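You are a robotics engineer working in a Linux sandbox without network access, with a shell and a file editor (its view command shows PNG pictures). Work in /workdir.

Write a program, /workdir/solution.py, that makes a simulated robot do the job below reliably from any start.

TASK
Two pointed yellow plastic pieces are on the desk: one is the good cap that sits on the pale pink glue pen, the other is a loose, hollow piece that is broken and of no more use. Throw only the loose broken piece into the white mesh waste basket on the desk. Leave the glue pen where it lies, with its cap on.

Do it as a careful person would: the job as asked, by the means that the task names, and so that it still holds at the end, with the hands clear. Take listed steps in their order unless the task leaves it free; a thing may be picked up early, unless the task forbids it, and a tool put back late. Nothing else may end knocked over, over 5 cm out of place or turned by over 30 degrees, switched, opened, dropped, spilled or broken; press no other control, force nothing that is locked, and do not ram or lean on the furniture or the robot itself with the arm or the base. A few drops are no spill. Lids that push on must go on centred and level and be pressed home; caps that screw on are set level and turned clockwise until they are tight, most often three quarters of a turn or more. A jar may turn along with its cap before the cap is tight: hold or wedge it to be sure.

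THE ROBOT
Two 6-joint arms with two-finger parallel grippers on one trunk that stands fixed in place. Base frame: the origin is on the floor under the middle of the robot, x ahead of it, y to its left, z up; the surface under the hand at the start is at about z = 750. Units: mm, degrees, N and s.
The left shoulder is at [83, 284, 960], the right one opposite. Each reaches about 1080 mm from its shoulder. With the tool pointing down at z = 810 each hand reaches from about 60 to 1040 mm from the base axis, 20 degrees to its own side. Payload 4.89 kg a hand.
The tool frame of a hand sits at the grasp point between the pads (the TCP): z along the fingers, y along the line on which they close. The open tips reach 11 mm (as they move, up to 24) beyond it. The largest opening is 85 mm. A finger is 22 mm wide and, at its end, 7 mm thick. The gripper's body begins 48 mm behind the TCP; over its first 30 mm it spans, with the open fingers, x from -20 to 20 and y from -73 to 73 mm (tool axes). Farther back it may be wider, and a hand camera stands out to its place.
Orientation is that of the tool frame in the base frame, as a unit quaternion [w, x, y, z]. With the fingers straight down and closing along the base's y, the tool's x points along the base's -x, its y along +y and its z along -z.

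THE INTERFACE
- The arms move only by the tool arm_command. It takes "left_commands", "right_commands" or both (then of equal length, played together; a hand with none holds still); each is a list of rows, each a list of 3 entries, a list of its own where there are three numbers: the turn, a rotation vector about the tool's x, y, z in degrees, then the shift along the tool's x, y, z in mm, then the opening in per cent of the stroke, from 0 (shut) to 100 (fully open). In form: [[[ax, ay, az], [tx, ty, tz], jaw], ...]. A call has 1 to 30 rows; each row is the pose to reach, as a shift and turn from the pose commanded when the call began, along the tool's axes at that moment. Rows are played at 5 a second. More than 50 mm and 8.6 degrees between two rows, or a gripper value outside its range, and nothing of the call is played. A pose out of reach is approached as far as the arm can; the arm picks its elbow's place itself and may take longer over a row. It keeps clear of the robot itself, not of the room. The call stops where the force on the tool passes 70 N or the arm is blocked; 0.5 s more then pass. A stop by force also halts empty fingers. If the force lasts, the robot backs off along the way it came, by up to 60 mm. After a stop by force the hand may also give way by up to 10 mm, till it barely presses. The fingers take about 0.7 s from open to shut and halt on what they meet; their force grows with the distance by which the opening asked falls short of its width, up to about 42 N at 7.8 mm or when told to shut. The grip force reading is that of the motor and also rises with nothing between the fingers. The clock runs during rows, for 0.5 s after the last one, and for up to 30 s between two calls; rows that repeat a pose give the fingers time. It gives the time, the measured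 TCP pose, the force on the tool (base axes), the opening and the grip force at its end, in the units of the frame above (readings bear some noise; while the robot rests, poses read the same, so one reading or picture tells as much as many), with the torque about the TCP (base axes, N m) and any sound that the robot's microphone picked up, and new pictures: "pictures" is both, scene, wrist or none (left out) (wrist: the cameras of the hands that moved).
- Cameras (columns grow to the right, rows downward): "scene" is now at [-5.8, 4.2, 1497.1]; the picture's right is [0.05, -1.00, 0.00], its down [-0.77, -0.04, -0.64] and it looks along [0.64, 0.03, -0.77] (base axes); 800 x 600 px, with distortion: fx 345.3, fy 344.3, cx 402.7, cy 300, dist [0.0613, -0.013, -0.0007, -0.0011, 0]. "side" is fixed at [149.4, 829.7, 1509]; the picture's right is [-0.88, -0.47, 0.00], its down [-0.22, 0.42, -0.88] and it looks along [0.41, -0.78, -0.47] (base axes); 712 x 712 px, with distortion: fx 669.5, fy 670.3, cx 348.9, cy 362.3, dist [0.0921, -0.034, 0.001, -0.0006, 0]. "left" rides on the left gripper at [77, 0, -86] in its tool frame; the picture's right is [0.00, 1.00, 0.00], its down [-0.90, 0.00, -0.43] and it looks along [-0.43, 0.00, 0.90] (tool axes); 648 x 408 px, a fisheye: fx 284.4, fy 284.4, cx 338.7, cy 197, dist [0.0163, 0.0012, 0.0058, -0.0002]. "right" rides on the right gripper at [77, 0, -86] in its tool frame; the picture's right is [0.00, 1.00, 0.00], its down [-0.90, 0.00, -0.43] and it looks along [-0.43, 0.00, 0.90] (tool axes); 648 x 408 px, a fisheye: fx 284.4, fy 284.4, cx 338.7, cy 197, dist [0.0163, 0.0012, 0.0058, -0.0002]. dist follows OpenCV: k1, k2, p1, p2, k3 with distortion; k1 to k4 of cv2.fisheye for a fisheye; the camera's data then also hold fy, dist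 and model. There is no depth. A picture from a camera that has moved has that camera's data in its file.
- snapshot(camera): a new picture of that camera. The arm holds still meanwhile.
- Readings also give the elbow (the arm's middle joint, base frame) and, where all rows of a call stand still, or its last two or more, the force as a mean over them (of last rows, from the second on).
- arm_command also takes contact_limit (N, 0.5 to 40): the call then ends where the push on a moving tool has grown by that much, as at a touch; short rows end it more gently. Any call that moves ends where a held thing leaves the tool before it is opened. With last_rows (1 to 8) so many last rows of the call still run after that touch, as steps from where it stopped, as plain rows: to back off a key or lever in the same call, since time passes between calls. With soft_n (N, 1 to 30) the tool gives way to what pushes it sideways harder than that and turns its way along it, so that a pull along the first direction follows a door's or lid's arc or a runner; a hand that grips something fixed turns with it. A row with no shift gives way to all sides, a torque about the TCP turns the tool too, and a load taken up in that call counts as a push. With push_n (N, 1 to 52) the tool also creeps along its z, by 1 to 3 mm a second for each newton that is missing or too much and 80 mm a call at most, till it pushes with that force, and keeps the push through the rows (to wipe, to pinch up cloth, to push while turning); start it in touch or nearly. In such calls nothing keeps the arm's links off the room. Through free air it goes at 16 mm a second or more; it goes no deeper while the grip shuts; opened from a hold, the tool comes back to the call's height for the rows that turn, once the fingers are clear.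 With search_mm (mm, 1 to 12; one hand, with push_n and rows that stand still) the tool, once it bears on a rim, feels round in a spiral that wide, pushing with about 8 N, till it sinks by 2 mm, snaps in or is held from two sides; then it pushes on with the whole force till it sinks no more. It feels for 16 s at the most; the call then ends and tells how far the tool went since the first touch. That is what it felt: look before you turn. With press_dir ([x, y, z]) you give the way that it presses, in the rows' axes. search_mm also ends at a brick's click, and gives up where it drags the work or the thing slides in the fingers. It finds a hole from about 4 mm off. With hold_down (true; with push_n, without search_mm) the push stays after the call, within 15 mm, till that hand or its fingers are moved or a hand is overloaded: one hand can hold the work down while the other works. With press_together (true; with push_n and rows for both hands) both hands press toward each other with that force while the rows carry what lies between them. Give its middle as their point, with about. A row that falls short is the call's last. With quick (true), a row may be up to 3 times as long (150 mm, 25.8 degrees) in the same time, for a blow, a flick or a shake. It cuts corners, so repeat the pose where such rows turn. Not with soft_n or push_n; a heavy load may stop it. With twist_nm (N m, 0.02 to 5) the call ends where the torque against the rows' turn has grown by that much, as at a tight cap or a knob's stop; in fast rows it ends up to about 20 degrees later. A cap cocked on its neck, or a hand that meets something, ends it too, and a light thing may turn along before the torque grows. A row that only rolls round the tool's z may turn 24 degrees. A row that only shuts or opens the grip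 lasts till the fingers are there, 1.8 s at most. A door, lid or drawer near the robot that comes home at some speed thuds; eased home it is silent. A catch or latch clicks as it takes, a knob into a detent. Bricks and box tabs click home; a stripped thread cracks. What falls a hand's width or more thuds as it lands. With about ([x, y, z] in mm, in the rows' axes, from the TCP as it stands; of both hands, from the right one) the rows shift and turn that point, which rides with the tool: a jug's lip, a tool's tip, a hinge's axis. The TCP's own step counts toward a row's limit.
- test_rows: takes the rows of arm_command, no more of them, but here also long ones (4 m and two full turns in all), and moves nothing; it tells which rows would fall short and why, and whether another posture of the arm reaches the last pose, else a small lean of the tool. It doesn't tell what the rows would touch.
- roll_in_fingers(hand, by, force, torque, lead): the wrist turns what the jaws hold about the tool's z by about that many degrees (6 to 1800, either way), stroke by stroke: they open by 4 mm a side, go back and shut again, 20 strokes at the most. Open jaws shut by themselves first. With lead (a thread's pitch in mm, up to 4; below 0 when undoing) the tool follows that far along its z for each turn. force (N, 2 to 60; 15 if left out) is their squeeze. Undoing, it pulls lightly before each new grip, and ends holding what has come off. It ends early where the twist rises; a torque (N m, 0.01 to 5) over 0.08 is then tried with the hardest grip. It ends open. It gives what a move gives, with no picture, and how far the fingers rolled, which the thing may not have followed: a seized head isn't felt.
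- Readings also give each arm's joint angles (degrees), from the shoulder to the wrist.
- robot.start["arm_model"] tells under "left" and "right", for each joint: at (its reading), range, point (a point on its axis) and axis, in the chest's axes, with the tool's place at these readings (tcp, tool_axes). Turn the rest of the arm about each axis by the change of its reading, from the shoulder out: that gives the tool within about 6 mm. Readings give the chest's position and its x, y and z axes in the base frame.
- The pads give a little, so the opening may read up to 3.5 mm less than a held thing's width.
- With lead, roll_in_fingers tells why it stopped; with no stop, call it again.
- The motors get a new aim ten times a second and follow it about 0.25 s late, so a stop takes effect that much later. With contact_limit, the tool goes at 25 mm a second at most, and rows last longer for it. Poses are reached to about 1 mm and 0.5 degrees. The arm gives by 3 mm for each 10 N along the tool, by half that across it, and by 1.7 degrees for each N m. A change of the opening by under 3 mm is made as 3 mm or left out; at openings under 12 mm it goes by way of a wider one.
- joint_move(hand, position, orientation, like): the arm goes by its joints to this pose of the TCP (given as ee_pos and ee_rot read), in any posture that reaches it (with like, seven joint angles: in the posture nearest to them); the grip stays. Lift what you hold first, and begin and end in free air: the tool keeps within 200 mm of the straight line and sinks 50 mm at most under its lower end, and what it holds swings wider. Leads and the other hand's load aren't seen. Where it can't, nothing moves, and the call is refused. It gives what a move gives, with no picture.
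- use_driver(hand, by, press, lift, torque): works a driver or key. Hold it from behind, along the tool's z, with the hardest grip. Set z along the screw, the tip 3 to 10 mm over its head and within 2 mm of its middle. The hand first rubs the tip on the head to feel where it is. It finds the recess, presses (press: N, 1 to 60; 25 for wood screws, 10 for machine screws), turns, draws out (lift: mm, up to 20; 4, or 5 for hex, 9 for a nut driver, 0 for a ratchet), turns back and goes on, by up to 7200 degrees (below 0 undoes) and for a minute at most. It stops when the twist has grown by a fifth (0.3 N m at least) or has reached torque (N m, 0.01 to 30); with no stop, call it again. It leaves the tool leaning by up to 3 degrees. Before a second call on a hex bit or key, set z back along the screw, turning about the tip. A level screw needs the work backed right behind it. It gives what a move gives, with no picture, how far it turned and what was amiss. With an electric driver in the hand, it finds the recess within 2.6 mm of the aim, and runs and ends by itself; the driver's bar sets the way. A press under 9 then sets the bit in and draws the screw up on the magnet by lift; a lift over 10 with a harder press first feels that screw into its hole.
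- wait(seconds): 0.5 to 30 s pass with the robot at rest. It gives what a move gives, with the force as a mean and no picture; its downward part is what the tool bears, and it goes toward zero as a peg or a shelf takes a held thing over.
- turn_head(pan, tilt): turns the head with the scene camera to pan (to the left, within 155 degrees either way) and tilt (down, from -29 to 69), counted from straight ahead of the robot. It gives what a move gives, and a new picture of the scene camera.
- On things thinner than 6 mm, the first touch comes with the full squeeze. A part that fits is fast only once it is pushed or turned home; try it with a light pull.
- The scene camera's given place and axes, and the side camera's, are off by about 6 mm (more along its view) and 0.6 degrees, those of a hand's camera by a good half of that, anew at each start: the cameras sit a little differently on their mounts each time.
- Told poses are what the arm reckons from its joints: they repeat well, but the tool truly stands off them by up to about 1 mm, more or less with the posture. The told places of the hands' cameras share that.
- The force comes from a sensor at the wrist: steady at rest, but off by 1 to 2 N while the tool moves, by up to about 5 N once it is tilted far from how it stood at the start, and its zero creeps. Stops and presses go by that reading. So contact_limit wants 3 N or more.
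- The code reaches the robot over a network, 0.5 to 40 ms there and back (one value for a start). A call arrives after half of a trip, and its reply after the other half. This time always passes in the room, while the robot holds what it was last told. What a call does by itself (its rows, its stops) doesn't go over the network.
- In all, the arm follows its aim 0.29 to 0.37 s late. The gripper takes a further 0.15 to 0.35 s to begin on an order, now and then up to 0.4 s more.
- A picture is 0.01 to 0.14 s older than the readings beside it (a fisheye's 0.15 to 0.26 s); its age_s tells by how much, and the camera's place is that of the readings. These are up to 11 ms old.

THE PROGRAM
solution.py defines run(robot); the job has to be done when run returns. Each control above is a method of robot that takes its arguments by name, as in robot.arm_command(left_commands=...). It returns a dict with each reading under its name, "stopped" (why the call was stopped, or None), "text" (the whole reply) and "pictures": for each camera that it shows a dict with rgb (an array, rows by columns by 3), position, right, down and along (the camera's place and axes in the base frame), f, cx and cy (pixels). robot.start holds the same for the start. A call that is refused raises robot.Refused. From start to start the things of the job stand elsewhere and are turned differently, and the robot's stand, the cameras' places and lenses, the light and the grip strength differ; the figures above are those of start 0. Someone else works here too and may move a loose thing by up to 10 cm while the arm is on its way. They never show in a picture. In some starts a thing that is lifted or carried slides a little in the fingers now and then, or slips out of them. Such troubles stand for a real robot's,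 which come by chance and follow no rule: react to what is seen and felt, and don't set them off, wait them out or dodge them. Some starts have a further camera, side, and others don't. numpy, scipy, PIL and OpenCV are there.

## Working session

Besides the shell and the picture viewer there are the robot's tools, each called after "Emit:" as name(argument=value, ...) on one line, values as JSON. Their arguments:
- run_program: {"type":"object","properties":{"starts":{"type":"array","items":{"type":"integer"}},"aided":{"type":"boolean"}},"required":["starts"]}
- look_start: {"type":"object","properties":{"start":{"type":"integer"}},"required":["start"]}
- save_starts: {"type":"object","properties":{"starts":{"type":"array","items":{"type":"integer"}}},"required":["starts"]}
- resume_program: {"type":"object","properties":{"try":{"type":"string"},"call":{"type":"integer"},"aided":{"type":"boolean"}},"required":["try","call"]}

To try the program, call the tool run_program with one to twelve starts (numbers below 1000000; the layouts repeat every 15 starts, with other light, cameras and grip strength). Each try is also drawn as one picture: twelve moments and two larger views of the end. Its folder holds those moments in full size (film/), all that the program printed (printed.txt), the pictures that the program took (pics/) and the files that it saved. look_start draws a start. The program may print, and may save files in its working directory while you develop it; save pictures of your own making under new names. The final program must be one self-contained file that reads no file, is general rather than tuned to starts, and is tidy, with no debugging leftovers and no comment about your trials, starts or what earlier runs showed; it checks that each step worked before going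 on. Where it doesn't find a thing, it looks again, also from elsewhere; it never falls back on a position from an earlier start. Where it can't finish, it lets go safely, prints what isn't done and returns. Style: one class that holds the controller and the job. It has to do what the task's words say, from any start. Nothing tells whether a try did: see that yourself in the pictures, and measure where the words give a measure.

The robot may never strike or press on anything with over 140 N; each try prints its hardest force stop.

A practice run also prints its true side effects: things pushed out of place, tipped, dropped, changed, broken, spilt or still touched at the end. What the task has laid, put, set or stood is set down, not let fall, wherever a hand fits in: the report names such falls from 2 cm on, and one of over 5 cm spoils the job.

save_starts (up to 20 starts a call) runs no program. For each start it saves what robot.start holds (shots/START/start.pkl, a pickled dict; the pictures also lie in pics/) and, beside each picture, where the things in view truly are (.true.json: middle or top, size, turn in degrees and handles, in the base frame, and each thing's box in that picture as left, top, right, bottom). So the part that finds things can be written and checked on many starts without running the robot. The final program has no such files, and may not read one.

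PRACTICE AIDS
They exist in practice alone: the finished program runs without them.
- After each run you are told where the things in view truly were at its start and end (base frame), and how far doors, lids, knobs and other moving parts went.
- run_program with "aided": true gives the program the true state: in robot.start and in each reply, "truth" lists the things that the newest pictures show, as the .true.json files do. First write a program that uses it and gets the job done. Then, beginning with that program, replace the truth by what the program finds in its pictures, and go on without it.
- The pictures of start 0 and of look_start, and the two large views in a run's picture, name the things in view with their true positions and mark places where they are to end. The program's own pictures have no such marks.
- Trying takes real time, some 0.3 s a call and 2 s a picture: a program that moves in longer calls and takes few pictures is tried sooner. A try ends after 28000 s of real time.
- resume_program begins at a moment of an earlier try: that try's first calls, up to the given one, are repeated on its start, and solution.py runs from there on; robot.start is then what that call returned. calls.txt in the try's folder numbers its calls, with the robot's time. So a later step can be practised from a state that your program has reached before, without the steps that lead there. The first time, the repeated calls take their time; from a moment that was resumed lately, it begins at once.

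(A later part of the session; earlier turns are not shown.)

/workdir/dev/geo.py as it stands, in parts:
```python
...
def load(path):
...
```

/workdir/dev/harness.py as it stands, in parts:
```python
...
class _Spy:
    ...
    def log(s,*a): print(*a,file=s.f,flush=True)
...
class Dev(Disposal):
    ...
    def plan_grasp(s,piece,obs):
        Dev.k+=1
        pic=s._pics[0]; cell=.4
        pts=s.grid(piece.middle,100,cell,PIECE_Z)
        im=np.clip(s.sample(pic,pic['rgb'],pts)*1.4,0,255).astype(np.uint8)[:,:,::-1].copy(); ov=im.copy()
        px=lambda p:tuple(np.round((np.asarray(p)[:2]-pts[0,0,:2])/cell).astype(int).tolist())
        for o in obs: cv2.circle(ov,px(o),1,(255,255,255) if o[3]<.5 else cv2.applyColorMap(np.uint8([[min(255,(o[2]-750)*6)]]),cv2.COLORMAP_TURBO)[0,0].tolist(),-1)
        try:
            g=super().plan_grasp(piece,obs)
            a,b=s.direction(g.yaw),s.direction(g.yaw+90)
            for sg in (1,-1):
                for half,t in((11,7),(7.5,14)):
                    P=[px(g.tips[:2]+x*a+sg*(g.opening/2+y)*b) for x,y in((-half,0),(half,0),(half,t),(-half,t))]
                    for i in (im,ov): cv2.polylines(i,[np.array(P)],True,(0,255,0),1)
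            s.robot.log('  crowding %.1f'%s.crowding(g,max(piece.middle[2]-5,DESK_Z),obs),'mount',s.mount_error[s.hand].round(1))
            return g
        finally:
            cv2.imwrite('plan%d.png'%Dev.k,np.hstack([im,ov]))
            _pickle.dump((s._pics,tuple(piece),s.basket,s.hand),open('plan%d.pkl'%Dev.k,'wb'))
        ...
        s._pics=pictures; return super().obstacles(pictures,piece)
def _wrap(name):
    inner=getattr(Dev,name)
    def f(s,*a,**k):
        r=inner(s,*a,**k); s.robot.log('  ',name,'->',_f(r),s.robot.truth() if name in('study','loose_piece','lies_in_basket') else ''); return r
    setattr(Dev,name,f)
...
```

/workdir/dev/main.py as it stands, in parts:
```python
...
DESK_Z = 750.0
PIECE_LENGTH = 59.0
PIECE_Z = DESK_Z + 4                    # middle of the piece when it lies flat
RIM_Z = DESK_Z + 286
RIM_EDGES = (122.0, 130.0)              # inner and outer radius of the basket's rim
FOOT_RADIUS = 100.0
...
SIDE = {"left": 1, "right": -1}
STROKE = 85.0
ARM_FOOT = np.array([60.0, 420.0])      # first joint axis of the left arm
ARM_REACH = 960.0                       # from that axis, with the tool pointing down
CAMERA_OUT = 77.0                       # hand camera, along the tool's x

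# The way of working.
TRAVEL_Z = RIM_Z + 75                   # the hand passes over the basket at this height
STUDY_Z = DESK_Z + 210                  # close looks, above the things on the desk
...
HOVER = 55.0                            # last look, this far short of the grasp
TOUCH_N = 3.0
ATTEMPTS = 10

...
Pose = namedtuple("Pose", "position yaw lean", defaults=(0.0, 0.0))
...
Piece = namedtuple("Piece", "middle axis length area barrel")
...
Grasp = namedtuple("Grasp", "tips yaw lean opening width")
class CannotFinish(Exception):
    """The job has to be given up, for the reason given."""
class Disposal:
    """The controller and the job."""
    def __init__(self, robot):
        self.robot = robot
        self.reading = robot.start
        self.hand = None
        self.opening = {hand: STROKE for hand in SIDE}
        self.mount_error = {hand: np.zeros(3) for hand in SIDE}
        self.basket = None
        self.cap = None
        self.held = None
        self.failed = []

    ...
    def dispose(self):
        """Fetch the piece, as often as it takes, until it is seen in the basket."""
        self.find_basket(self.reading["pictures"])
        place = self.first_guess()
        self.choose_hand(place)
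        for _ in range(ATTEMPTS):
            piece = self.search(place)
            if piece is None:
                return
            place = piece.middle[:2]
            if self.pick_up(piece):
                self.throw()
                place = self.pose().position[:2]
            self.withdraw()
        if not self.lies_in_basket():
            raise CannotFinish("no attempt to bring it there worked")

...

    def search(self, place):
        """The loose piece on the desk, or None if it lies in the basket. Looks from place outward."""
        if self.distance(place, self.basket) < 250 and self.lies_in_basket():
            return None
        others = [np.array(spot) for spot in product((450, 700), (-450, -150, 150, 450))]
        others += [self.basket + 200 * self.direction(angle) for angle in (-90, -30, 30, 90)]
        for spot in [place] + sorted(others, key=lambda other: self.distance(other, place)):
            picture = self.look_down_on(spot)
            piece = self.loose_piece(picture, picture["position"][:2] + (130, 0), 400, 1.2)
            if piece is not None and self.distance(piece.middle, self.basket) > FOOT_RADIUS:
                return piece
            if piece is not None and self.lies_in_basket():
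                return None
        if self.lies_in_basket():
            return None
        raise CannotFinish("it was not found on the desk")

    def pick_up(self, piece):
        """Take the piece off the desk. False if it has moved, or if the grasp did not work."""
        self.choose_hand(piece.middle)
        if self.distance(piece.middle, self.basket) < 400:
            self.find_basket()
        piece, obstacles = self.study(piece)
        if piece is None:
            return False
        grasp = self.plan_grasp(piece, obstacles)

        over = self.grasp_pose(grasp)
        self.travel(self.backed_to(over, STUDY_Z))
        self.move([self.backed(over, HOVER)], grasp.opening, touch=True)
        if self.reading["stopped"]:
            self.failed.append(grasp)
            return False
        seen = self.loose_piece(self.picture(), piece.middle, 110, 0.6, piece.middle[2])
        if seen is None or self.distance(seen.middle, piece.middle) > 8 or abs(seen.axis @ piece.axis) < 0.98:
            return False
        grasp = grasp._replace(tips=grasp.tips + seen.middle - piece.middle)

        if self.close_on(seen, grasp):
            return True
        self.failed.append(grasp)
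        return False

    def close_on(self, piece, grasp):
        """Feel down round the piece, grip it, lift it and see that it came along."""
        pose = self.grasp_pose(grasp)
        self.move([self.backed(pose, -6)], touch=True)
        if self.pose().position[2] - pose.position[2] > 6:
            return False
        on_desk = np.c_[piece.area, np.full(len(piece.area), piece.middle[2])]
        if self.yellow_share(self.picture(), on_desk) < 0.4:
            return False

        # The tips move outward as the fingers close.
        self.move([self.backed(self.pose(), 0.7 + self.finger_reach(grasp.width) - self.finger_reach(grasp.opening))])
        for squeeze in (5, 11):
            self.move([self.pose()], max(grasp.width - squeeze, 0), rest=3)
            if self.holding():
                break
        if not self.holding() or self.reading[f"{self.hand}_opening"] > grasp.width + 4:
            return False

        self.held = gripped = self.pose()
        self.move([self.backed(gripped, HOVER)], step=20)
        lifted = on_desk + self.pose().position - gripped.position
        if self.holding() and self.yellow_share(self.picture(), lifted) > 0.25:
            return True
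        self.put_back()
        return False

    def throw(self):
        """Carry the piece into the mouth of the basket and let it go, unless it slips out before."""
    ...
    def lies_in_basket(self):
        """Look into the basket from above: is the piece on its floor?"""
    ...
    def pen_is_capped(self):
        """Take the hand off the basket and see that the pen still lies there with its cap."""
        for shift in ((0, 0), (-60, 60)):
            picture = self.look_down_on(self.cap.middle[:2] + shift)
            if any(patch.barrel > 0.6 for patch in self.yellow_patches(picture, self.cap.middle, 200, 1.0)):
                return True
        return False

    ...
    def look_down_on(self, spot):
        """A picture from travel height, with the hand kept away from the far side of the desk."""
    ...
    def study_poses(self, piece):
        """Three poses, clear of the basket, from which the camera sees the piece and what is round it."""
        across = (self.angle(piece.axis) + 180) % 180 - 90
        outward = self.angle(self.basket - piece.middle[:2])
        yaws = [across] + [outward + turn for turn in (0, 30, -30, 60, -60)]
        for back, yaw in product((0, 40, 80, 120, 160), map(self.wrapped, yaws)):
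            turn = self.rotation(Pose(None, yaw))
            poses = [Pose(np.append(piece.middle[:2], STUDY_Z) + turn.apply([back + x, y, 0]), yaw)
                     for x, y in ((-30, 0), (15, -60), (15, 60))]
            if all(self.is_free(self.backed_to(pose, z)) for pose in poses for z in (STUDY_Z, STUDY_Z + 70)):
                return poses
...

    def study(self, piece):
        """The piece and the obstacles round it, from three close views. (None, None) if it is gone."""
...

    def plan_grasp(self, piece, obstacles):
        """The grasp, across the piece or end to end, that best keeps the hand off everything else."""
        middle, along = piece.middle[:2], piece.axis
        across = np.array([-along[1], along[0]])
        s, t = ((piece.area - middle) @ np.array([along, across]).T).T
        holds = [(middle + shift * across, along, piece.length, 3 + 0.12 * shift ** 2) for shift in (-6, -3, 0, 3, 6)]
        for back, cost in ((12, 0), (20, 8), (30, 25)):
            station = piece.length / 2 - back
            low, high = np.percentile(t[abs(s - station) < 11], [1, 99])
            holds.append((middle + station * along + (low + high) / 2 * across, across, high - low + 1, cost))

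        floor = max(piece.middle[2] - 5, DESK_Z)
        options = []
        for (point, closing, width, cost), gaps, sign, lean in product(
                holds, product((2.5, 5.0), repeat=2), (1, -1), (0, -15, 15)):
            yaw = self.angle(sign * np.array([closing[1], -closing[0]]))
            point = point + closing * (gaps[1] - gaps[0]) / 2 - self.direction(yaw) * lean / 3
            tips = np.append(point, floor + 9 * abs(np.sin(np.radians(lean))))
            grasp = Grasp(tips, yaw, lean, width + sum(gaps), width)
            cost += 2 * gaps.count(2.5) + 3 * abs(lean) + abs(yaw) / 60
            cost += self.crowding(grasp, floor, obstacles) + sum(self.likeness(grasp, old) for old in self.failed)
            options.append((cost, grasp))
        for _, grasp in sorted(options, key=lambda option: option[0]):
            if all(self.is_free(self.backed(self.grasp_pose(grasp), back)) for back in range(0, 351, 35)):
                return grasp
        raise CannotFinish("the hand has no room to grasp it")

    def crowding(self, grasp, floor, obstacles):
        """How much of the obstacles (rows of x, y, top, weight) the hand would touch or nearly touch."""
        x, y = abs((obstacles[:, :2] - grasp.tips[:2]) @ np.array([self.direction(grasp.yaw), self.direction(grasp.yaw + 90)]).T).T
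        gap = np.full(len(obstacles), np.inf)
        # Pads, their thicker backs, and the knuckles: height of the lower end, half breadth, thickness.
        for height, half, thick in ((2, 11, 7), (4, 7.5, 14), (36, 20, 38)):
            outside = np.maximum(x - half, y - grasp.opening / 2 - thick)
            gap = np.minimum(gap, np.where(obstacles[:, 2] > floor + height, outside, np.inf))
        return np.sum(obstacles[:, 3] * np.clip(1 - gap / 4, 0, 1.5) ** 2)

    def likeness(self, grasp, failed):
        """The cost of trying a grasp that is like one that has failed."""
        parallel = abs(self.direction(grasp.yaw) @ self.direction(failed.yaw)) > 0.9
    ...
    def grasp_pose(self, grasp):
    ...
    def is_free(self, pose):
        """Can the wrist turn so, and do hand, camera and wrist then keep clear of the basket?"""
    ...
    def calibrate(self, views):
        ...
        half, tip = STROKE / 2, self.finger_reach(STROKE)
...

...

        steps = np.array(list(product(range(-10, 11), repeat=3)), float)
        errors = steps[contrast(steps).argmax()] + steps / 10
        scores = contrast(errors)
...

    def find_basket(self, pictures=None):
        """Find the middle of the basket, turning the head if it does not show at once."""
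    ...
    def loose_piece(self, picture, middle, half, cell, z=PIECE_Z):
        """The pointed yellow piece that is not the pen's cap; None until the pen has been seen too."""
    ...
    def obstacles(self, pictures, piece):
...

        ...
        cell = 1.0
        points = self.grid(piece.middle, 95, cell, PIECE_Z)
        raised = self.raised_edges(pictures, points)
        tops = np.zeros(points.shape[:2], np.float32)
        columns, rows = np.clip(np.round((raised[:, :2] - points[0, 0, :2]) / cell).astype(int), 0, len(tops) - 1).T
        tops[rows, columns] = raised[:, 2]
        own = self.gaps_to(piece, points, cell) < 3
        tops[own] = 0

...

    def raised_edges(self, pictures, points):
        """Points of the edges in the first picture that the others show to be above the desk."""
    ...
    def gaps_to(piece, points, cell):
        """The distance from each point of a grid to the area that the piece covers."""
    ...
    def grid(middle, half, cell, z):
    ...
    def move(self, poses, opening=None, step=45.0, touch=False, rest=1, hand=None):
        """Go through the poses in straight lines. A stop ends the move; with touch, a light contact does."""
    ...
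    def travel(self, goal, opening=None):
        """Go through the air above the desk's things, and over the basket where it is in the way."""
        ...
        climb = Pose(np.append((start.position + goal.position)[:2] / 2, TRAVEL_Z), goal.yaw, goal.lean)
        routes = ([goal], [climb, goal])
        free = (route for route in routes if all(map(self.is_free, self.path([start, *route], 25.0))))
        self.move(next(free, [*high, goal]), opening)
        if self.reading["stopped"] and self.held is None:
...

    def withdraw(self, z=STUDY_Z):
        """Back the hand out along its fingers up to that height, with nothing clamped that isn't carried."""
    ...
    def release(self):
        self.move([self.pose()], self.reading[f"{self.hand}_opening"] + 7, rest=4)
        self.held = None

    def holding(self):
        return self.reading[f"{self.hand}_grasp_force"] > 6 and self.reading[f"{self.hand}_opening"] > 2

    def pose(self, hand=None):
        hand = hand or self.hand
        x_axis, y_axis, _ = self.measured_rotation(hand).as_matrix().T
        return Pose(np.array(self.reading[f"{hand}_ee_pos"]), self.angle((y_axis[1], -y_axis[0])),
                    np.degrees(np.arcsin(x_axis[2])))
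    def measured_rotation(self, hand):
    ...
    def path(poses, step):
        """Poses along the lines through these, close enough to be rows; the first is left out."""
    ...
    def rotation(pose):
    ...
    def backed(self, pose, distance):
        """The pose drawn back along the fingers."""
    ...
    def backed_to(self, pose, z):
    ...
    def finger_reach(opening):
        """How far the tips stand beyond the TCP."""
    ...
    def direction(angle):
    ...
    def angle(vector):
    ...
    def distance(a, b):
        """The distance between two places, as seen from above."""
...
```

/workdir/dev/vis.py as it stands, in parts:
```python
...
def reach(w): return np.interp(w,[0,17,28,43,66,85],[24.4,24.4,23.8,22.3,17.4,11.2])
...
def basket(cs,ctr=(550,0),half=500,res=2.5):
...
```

View /workdir/pics/hand_shape.png

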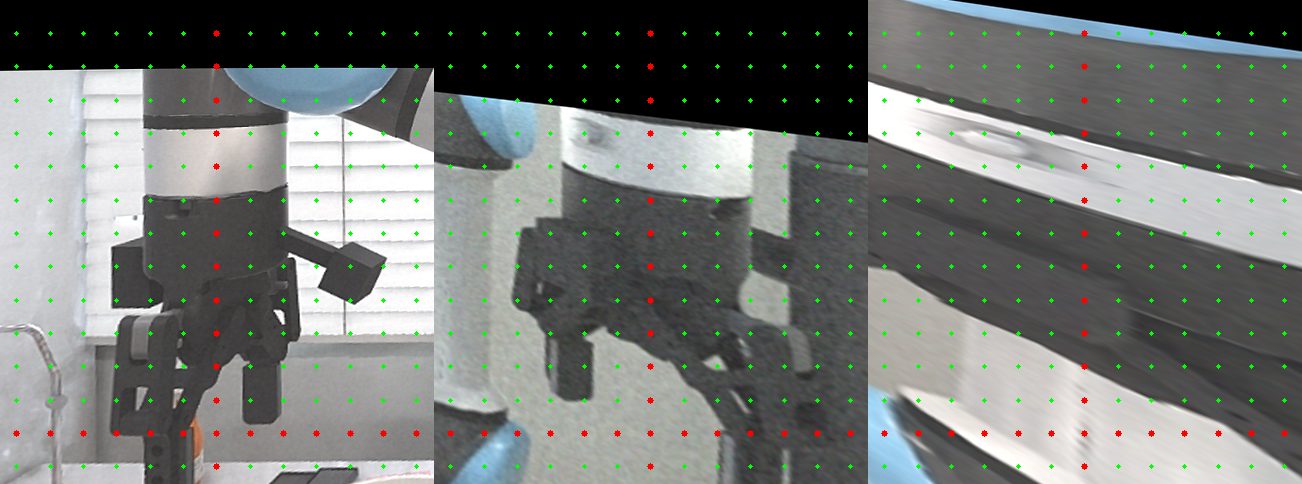

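```bash
cd /workdir && cp dev/main.py dev/main_v1.py && cat > /tmp/ed.py <<'E'
import re
s=open('dev/main.py').read()
def sub(name,new):
    global s
    m=re.search(r'(    @staticmethod\n)?    def %s\(.*?(?=\n    (def |@staticmethod|# -----)|\n\n\ndef run)'%name,s,re.S)
    assert m,name
    s=s[:m.start()]+new.strip('\n')+'\n'+s[m.end():]
def rep(a,b):
    global s
    assert s.count(a)==1,(a,s.count(a))
    s=s.replace(a,b)

rep('''ARM_FOOT = np.array([60.0, 420.0])      # first joint axis of the left arm
ARM_REACH = 960.0                       # from that axis, with the tool pointing down
''','''ARM_FOOT = np.array([60.0, 420.0, 960.0])   # where the left arm's first two axes meet
ARM_REACH = 960.0                       # from there, with the tool pointing down
ARM_LINK = 408.0                        # upper arm and forearm are both about this long
ARM_RADIUS = 50.0
''')
sub('search','''
    def search(self, place):
        """The loose piece on the desk, or None if it lies in the basket. Looks from place outward."""
        if self.distance(place, self.basket) < 250 and self.lies_in_basket():
            return None
        others = [np.array(spot) for spot in product((350, 620), (-450, 450))]
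        others += [self.basket + 250 * self.direction(angle) for angle in (-110, -50, 0, 50, 110)]
        others.sort(key=lambda spot: (self.hand_for(spot) != self.hand, self.distance(spot, place)))
        for spot in [place - (100, 0), *others]:
            picture = self.look_from(spot)
            piece = self.loose_piece(picture, picture["position"][:2] + (130, 0), 400, 1.2)
            if piece is not None and self.distance(piece.middle, self.basket) > FOOT_RADIUS:
                return piece
            if piece is not None and self.lies_in_basket():
                return None
        if self.lies_in_basket():
            return None
        raise CannotFinish("it was not found on the desk")
''')
sub('pick_up','''
    def pick_up(self, piece):
        """Take the piece off the desk. False if it has moved, or if the grasp did not work."""
        self.choose_hand(piece.middle)
        if self.distance(piece.middle, self.basket) < 400:
            self.find_basket()
        piece, obstacles = self.study(piece)
        if piece is None:
            return False
        grasp = self.plan_grasp(piece, obstacles)
        self.tried.append(grasp)

        over = self.backed(self.grasp_pose(grasp), HOVER)
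        self.travel(self.backed_to(over, STUDY_Z))
        self.move([over], grasp.opening, touch=True)
        if np.linalg.norm(self.pose().position - over.position) > 4:
            return False
        seen = self.loose_piece(self.picture(), piece.middle, 110, 0.6, piece.middle[2])
        if seen is None or self.distance(seen.middle, piece.middle) > 8 or abs(seen.axis @ piece.axis) < 0.96:
            return False
        return self.close_on(seen, grasp._replace(tips=grasp.tips + seen.middle - piece.middle))
''')
rep('''        for squeeze in (5, 11):
            self.move([self.pose()], max(grasp.width - squeeze, 0), rest=3)
            if self.holding():
                break
        if not self.holding() or self.reading[f"{self.hand}_opening"] > grasp.width + 4:
            return False
''','''        for _ in range(5):
            self.move([self.pose()], max(min(self.gap(), grasp.width) - SQUEEZE, 0), rest=3)
            if self.holding() and self.gap() - self.opening[self.hand] > SQUEEZE / 2:
                break
        if not self.holding() or self.gap() > grasp.width + 5:
            return False
''')
rep('''TOUCH_N = 3.0
''','''SQUEEZE = 6.0                           # the opening asked falls short of the width by this
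TOUCH_N = 3.0
''')
rep('self.failed = []','self.tried = []')
rep('picture = self.look_down_on(self.cap.middle[:2] + shift)','picture = self.look_from(self.cap.middle[:2] + shift)')
rep('''        for shift in ((0, 0), (-60, 60)):''','''        for shift in ((-100, 0), (-200, 60)):''')
sub('choose_hand','''
    def hand_for(self, place):
        """The hand on that side of the basket; behind the basket, either will do."""
        beside = place[1] - self.basket[1]
        if self.hand is not None and abs(beside) < 20:
            return self.hand
        return "left" if beside > 0 else "right"

    def choose_hand(self, place):
        """Work with the arm that suits the place, and keep the other out of its way."""
        hand = self.hand_for(place)
        if hand == self.hand:
            return
        if self.hand is not None:
            self.withdraw(TRAVEL_Z)
        idle = "right" if hand == "left" else "left"
        self.move([Pose(np.array([380, SIDE[idle] * 480, TRAVEL_Z + 140]))], STROKE, hand=idle)
        self.hand = hand
''')
sub('look_down_on','''
    def look_from(self, spot):
        """A picture from over the spot, with the hand kept away from the far side of the desk."""
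        self.choose_hand(spot)
        place = np.clip(spot + (CAMERA_OUT, 0), (350, -500), (750, 500))
        self.travel(Pose(np.append(place, TRAVEL_Z)), STROKE)
        return self.picture()
''')
rep('''            if all(self.is_free(self.backed_to(pose, z)) for pose in poses for z in (STUDY_Z, STUDY_Z + 70)):''',
'''            if all(self.room(self.backed_to(pose, z)) > 12 for pose in poses for z in (STUDY_Z, STUDY_Z + 70)):''')
sub('plan_grasp','''
    def plan_grasp(self, piece, obstacles):
        """The grasp that best keeps the hand off everything else, and is unlike those tried before."""
        best, least = None, np.inf
        for cost, grasp in sorted(self.grasps(piece), key=lambda option: option[0]):
            if cost < least:
                cost += self.crowding(grasp, obstacles) + sum(self.likeness(grasp, old) for old in self.tried)
            pose, room = self.grasp_pose(grasp), 10
            for back in range(0, 351, 35):
                if room > -4 and cost < least:
                    room = min(room, self.room(self.backed(pose, back), grasp.opening))
            cost += (10 - room) ** 2
            if room > -4 and cost < least:
                best, least = grasp, cost
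        if best is None:
            raise CannotFinish("the hand has no room to grasp it")
        return best

    def grasps(self, piece):
        """The ways to take the piece, each with a cost: end to end, or across it, square on or askew."""
        middle, along = piece.middle[:2], piece.axis
        across = np.array([-along[1], along[0]])
        holds = [(middle + shift * across, along, max(piece.length, PIECE_LENGTH - 1), 3 + 0.12 * shift ** 2)
                 for shift in (-6, -3, 0, 3, 6)]
        for (station, cost), twist in product(((17, 0), (9, 8), (0, 25), (-9, 60)), (0, -20, 20, -40, 40)):
            point, closing = middle + station * along, self.direction(self.angle(across) + twist)
            s, t = ((piece.area - point) @ np.array([(closing[1], -closing[0]), closing]).T).T
            low, high = np.percentile(t[abs(s) < 11], [1, 99])
            holds.append((point + (low + high) / 2 * closing, closing, high - low + 1, cost + 2 * abs(twist)))

        floor = max(piece.middle[2] - 8, DESK_Z)
        for (point, closing, width, cost), gaps, sign, lean in product(
                holds, product((2.5, 5.0), repeat=2), (1, -1), range(-30, 31, 10)):
            yaw = self.angle(sign * np.array([closing[1], -closing[0]]))
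            point = point + closing * (gaps[1] - gaps[0]) / 2 - self.direction(yaw) * lean / 5
            tips = np.append(point, floor + 9 * abs(np.sin(np.radians(lean))))
            yield (cost + 2 * gaps.count(2.5) + 3 * abs(lean) + abs(yaw) / 60,
                   Grasp(tips, yaw, lean, width + sum(gaps), width))
''')
sub('crowding','''
    def crowding(self, grasp, obstacles):
        """How much of the obstacles (rows of x, y, top, weight) the hand would touch or nearly touch."""
        x, y, z = self.rotation(grasp).inv().apply(obstacles[:, :3] - grasp.tips).T
        gap = np.full(len(obstacles), np.inf)
        for (back, front), half, (lower, _) in self.hand_boxes(grasp.opening):
            outside = np.maximum(np.maximum(back - x, x - front), abs(y) - half)
            gap = np.minimum(gap, np.where(-z > lower, outside, np.inf))
        return np.sum(obstacles[:, 3] * np.clip(1 - gap / 4, 0, 1.5) ** 2)
''')
sub('likeness','''
    def likeness(self, grasp, tried):
        """The cost of a grasp that is like one that has been tried before."""
        parallel = abs(self.direction(grasp.yaw) @ self.direction(tried.yaw)) > 0.9
        return parallel * 80 * np.exp(-self.distance(grasp.tips, tried.tips) / 8)
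''')
sub('is_free','''
    def room(self, pose, opening=STROKE):
        """How far hand and arm keep from the basket in this pose; far below 0 if the arm cannot take it."""
        arm = self.arm_points(pose)
        if arm is None:
            return -np.inf
        corners = [(x, y, self.finger_reach(opening) - up) for xs, half, ups in self.hand_boxes(opening)
                   for x, y, up in product(xs, (-half, 0, half), np.linspace(*ups, 4))]
        hand = pose.position + self.rotation(pose).apply(corners)
        return min(self.basket_gaps(hand).min(), self.basket_gaps(arm).min() - ARM_RADIUS)

    def basket_gaps(self, points):
        """How far the points are from the basket, which is taken as solid."""
        radius = np.interp(points[:, 2], (DESK_Z, RIM_Z), (FOOT_RADIUS, RIM_EDGES[1]))
        beside, above = np.linalg.norm(points[:, :2] - self.basket, axis=1) - radius, points[:, 2] - RIM_Z - 4
        return np.where(above > 0, np.hypot(np.maximum(beside, 0), above), beside)

    @staticmethod
    def hand_boxes(opening):
        """Pads, their backs, knuckles, body and camera: span in x, half of that in y, heights over the tips."""
        half = opening / 2
        return (((-11, 11), half + 7, (2, 40)),
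                ((-7.5, 7.5), half + 14, (4, 40)),
                ((-20, 20), max(half + 34, 62), (36, 95)),
                ((-37, 37), 33, (85, 260)),
                ((-56, 102), 16, (95, 140)))

    def arm_points(self, pose):
        """Points along the middle of the wrist and the forearm, or None if the pose is out of reach."""
        side = SIDE[self.hand]
        foot, wrist = ARM_FOOT * (1, side, 1), self.backed(pose, 242).position
        heading = self.angle(wrist - foot) + side * np.degrees(np.arcsin(134 / max(self.distance(wrist, foot), 134)))
        left = np.append(self.direction(heading + 90), 0)
        ahead = np.cross(pose.position - wrist, left)
        bend = wrist - 100 * ahead / np.linalg.norm(ahead)
        end = bend + 127 * side * left
        span = np.linalg.norm(end - foot)
        if span > 2 * ARM_LINK - 10 or abs(side * (pose.yaw - heading)) > 165:
            return None
        elbow = (foot + end) / 2 + np.cross(end - foot, left) / span * np.sqrt(ARM_LINK ** 2 - span ** 2 / 4)
        return np.vstack([np.linspace(a, b, 10) for a, b in ((wrist, bend), (bend, end), (end, elbow))])
''')
rep('''        steps = np.array(list(product(range(-10, 11), repeat=3)), float)
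''','''        steps = np.array(list(product(range(-11, 12), repeat=3))) @ CAMERA_PLAY
''')
rep('''CAMERA_OUT = 77.0                       # hand camera, along the tool's x
''','''CAMERA_OUT = 77.0                       # hand camera, along the tool's x
# Steps in which its true place is sought, in tool axes: right, down and, twice as long, along its view.
CAMERA_PLAY = np.array([(0, 1, 0), (-0.9, 0, -0.43), (-0.86, 0, 1.8)])
''')
rep('''        points = self.grid(piece.middle, 95, cell, PIECE_Z)
        raised = self.raised_edges(pictures, points)
''','''        points = self.grid(piece.middle, 110, cell, PIECE_Z)
        raised = self.raised_edges(pictures, points)
        raised = raised[self.basket_gaps(raised) > 6]
''')
rep('''        own = self.gaps_to(piece, points, cell) < 3
''','''        own = (self.gaps_to(piece, points, cell) < 3) | (np.linalg.norm(points[..., :2] - self.basket, axis=2) < FOOT_RADIUS)
''')
rep('''        routes = ([goal], [climb, goal])
        free = (route for route in routes if all(map(self.is_free, self.path([start, *route], 25.0))))
''','''        margin = 10 if self.held is None else 40
        free = (route for route in ([goal], [climb, goal])
                if all(self.room(pose) > margin for pose in self.path([start, *route], 25.0)))
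''')
rep('''self.reading[f"{self.hand}_opening"] + 7, rest=4)''','''self.gap() + 7, rest=4)''')
sub('holding','''
    def holding(self):
        return self.reading[f"{self.hand}_grasp_force"] > 6 and self.gap() > 2

    def gap(self):
        return self.reading[f"{self.hand}_opening"]
''')
open('dev/main.py','w').write(s)
E
python3 /tmp/ed.py && cat > dev/cover.py <<'E'
import sys; sys.path.insert(0,'dev')
import numpy as np, pickle, time
from main import *
class R: start={}; Refused=Exception
d=Disposal(R)
# check the arm model against true elbows
for i in (0,5):
    s=pickle.load(open(f'shots/{i}/start.pkl','rb')); d.reading=s
    for h in SIDE:
        d.hand=h; a=d.arm_points(d.pose()); print(h,a[[9,19,29]].round().tolist(),s[h+'_elbow'],np.add(s['arm_model'][h]['point'][4],(0,0,960)), s[h+'_joint angles'])
def mk(c,ang):
    ax=d.direction(ang); ac=np.array([-ax[1],ax[0]])
    S,T=np.meshgrid(np.arange(-29,30,1.5),np.arange(-10,11,1.5)); m=abs(T)<np.interp(S,(-29,15,29),(3.5,10,10.5))
    return Piece(np.append(c,754),ax,59,c+S[m][:,None]*ax+T[m][:,None]*ac,0)
for b in ((422,-36),(485,44),(413,-147)):
  d.basket=np.array(b,float); print('basket',b)
  for th in (-120,-80,-40,-15,0,15,40,80,120):
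    row=[]
    for phi in (0,45,70,90,135,180):
        r=125
        p=mk(d.basket+r*d.direction(th),th+phi)
        r+=102-np.linalg.norm(p.area-d.basket,axis=1).min()
        p=mk(d.basket+r*d.direction(th),th+phi)
        d.hand='left' if th>=0 else 'right'
        try: d.study_poses(p); st=''
        except CannotFinish: st='S!'
        try:
            g=d.plan_grasp(p,np.zeros((1,4))); tw=abs((g.yaw-th-phi+90)%180-90)
            row.append('%sl%+d t%d r%.0f'%(st,g.lean,round(tw),min(d.room(d.backed(d.grasp_pose(g),k),g.opening) for k in range(0,351,35))))
        except CannotFinish: row.append(st+'NONE')
    print('%5d'%th,''.join('%-16s'%x for x in row))
E
time python3 dev/cover.py
```

```text
left [[340.0, 332.0, 1528.0], [319.0, 457.0, 1528.0], [-46.0, 398.0, 1353.0]] [-36.9, 396.0, 1373.1] [ 318.4  457.2 1527.5] [-9.7, -13.5, 0.0, 80.3, 66.9, 90.0, -9.7]
right [[297.0, -118.0, 1473.0], [363.0, -226.0, 1473.0], [29.0, -435.0, 1367.0]] [37.0, -426.1, 1384.1] [ 363.  -226.5 1473. ] [31.4, -3.0, 0.0, 80.0, 77.0, 90.0, 31.5]
left [[230.0, 235.0, 1576.0], [263.0, 358.0, 1576.0], [-62.0, 449.0, 1348.0]] [-57.0, 444.1, 1368.1] [ 263.3  358.  1576.7] [15.1, -16.3, 0.0, 74.1, 57.8, 90.0, 15.1]
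right [[296.0, -121.0, 1473.0], [362.0, -230.0, 1473.0], [26.0, -436.0, 1366.0]] [35.0, -426.9, 1384.1] [ 361.5 -230.1 1473.4] [31.1, -3.4, 0.0, 80.3, 76.9, 90.0, 31.1]
basket (422, -36)
 -120 l-20 t0 r12     l-30 t20 r12    NONE            l-30 t90 r-2    l-30 t20 r5     l-30 t0 r12     
  -80 l-20 t0 r12     l-30 t20 r12    NONE            l-30 t90 r-2    l-30 t20 r5     l-30 t0 r12     
  -40 l-20 t0 r9      l-30 t20 r12    NONE            l-30 t90 r-2    l-30 t20 r5     l-30 t0 r12     
  -15 l-30 t20 r25    NONE            NONE            NONE            l-30 t20 r5     l-30 t20 r8     
    0 l-30 t40 r8     l-30 t0 r-3     NONE            NONE            NONE            l-30 t40 r1     
   15 l-30 t20 r25    l-30 t20 r12    NONE            NONE            NONE            l-30 t20 r8     
   40 l-20 t0 r12     l-30 t20 r12    NONE            l-30 t90 r-2    l-30 t20 r5     l-30 t0 r12     
   80 l-20 t0 r12     l-30 t20 r12    NONE            l-30 t90 r-2    l-30 t20 r5     l-30 t0 r12     
  120 l-20 t0 r12     l-30 t20 r12    NONE            l-30 t90 r-2    l-30 t20 r5     l-30 t0 r12     
basket (485, 44)
 -120 l-20 t0 r12     l-30 t20 r12    NONE            l-30 t90 r-2    l-30 t20 r5     l-30 t0 r12     
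  -80 l-20 t0 r12     l-30 t20 r12    NONE            l-30 t90 r-2    l-30 t20 r5     l-30 t0 r12     
  -40 l-20 t0 r12     l-30 t40 r16    NONE            l-30 t90 r-2    l-30 t20 r5     l-30 t0 r12     
  -15 l-30 t40 r8     NONE            NONE            NONE            l-30 t20 r5     l-30 t40 r1     
    0 l-30 t40 r0     l-30 t0 r-3     NONE            NONE            NONE            l-30 t40 r-0    
   15 l-30 t20 r8     l-30 t20 r12    NONE            NONE            NONE            l-30 t20 r8     
   40 l-20 t0 r7      l-30 t20 r12    NONE            l-30 t90 r-2    l-30 t40 r9     l-30 t0 r12     
   80 l-20 t0 r12     l-30 t20 r12    NONE            l-30 t90 r-2    l-30 t20 r5     l-30 t0 r12     
  120 l-20 t0 r12     l-30 t20 r12    NONE            l-30 t90 r-2    l-30 t20 r5     l-30 t0 r12     
basket (413, -147)
 -120 l-20 t0 r12     l-30 t20 r12    NONE            l-30 t90 r-2    l-30 t20 r5     l-30 t0 r12     
  -80 l-20 t0 r12     l-30 t20 r12    NONE            l-30 t90 r-2    l-30 t20 r5     l-30 t0 r12     
  -40 l-30 t0 r29     l-30 t40 r14    NONE            l-30 t90 r-2    l-30 t20 r5     l-30 t0 r12     
  -15 l-30 t0 r16     NONE            NONE            NONE            l-30 t20 r5     l-30 t0 r9      
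    0 l-30 t40 r8     l-30 t0 r-3     NONE            NONE            NONE            l-30 t40 r1     
   15 l-20 t20 r9     l-30 t20 r12    NONE            NONE            NONE            l-30 t20 r8     
   40 l-20 t0 r12     l-30 t20 r12    NONE            l-30 t90 r-2    l-30 t40 r9     l-30 t0 r12     
   80 l-20 t0 r12     l-30 t20 r12    NONE            l-30 t90 r-2    l-30 t20 r5     l-30 t0 r12     
  120 l-20 t0 r12     l-30 t20 r12    NONE            l-30 t90 r-2    l-30 t20 r5     l-30 t0 r12     
real	1m23.435s
user	1m23.526s
sys	0m0.036s
```

```bash
cd /workdir && sed -i 's/room > -4/room > -10/; s/range(-30, 31, 10)/range(-40, 41, 10)/' dev/main.py && sed -i 's/for b in ((422,-36),(485,44),(413,-147)):/for b in ((422,-36),(485,44)):/; s/(-120,-80,-40,-15,0,15,40,80,120)/(-40,-15,0,15,40,80)/' dev/cover.py && time python3 dev/cover.py | tail -14
```

```text
basket (422, -36)
  -40 l-20 t0 r9      l-30 t20 r12    l-30 t90 r-5    l-40 t90 r0     l-30 t20 r5     l-30 t0 r12     
  -15 l-30 t20 r25    NONE            l-30 t90 r-5    l-30 t90 r-7    l-30 t20 r5     l-30 t20 r8     
    0 l-30 t40 r8     l-40 t0 r2      l-30 t40 r-4    NONE            l-40 t90 r-5    l-40 t40 r6     
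   15 l-30 t20 r25    l-30 t20 r12    l-30 t40 r-4    NONE            l-40 t90 r-5    l-30 t20 r8     
   40 l-20 t0 r12     l-30 t20 r12    l-30 t90 r-5    l-40 t90 r0     l-30 t20 r5     l-30 t0 r12     
   80 l-20 t0 r12     l-30 t20 r12    l-30 t90 r-5    l-40 t90 r0     l-30 t20 r5     l-30 t0 r12     
basket (485, 44)
  -40 l-20 t0 r12     l-30 t40 r16    l-30 t90 r-5    l-40 t90 r0     l-30 t20 r5     l-30 t0 r12     
  -15 l-30 t40 r8     NONE            l-30 t90 r-6    NONE            l-30 t20 r5     l-40 t40 r6     
    0 l-30 t40 r0     l-30 t0 r-3     NONE            NONE            l-40 t90 r-5    l-30 t40 r-0    
   15 l-30 t20 r8     l-30 t20 r12    l-30 t40 r-4    NONE            l-40 t90 r-5    l-30 t20 r8     
   40 l-20 t0 r7      l-30 t20 r12    l-30 t40 r-4    l-40 t90 r0     l-30 t40 r9     l-30 t0 r12     
   80 l-20 t0 r12     l-30 t20 r12    l-30 t90 r-5    l-40 t90 r0     l-30 t20 r5     l-30 t0 r12     
real	0m54.825s
user	0m54.924s
sys	0m0.043s
```

```bash
cd /workdir && python3 - <<'E'
s=open('dev/harness.py').read()
s=s.replace("s.crowding(g,max(piece.middle[2]-5,DESK_Z),obs)","s.crowding(g,obs)")
s=s.replace("def _wrap(name):",'''    def throw(s):
        if DROP and not getattr(s,'dropped',0):
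            s.dropped=1
            rng=np.random.default_rng(int(s.robot.start['pictures']['scene']['rgb'].sum()))
            s.withdraw(); a=s.pose(); b=Pose(np.append(s.basket,TRAVEL_Z))
            if DROP=='route':
                climb=Pose(np.append((a.position+b.position)[:2]/2,TRAVEL_Z))
                path=s.path([a,climb,b],45.); k=int(rng.integers(1,len(path)-1))
                rows=path[:k+2]; n=k-1
            else:
                c=Pose(np.append(s.basket+rng.uniform(135,165)*s.direction(rng.uniform(-50,90)),TRAVEL_Z),rng.uniform(-90,90))
                s.move([s.backed_to(a,TRAVEL_Z),c]); rows=[c]*3; n=0
                if not s.holding(): s.held=None; return
            o=np.array(s.reading[s.hand+'_ee_pos']); back=s.measured_rotation(s.hand).inv(); g=s.gap()
            R=[[(back*s.rotation(p)).as_rotvec(degrees=True).tolist(),back.apply(p.position-o).tolist(),float(100*(s.opening[s.hand] if i<n else g+8)/STROKE)] for i,p in enumerate(rows)]
            s.opening[s.hand]=g+8
            s.reading=s.robot.arm_command(**{s.hand+'_commands':R},pictures='none'); s.held=None
            s.robot.log('  DROPPED'); return
        return super().throw()
def _wrap(name):''')
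open('dev/harness.py','w').write(s)
E
cat > dev/mk.sh <<'E'
#!/bin/bash
# mk.sh [route|rim|None]
cd /workdir; { cat dev/main.py; echo; if [ -n "$1" ]; then echo "DROP='$1'"; else echo "DROP=None"; fi; cat dev/harness.py; } > solution.py
E
chmod +x dev/mk.sh; cat > dev/sum.py <<'E'
import sys,glob,re
for d in sorted(glob.glob(f'runs/{sys.argv[1]}_*'),key=lambda d:int(d.split('start')[1])):
    L=open(d+'/log.txt').read().split('\n'); out=[]; t=0; looks=0
    for l in L:
        l=l.strip()
        if l.startswith('#'):
            t=l.split()[1]
            if 'left the tool' in l: out.append('SLIP@'+re.search(r'\[(.*?)\]',l).group(1).replace(' ',''))
            elif 'stopped' in l and 'changed b' not in l: out.append('STOP('+l[-62:]+')')
        elif l.startswith('loose_piece'): looks+=1
        elif l.startswith('search'):
            if looks>1: out.append('looks%d'%looks)
        elif l.startswith('study'):
            out.append('study:None' if '-> None' in l else 'at'+l[l.rfind('(['):].replace(' ','').replace('.0',''))
        elif l.startswith('plan_grasp'): out.append(re.sub(r'.*\] ','',l).replace(' ','').strip(')')+cr)
        elif l.startswith('crowding'): cr='/c%d'%float(l.split()[1])
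        elif l.startswith('close_on'): out.append('OK' if 'True' in l else 'CLOSEFAIL')
        elif l.startswith('pick_up'): looks=0; out.append('|')
        elif l.startswith('DROPPED'): out.append('DROP')
    print(d.split('start')[1],t+'s',' '.join(out),'=>',open(d+'/printed.txt').read().strip().replace('Done: the loose piece lies in the basket.','DONE')[-300:])
E
dev/mk.sh; python3 -c "import ast;ast.parse(open('solution.py').read())"
```

```text
(no output)
```

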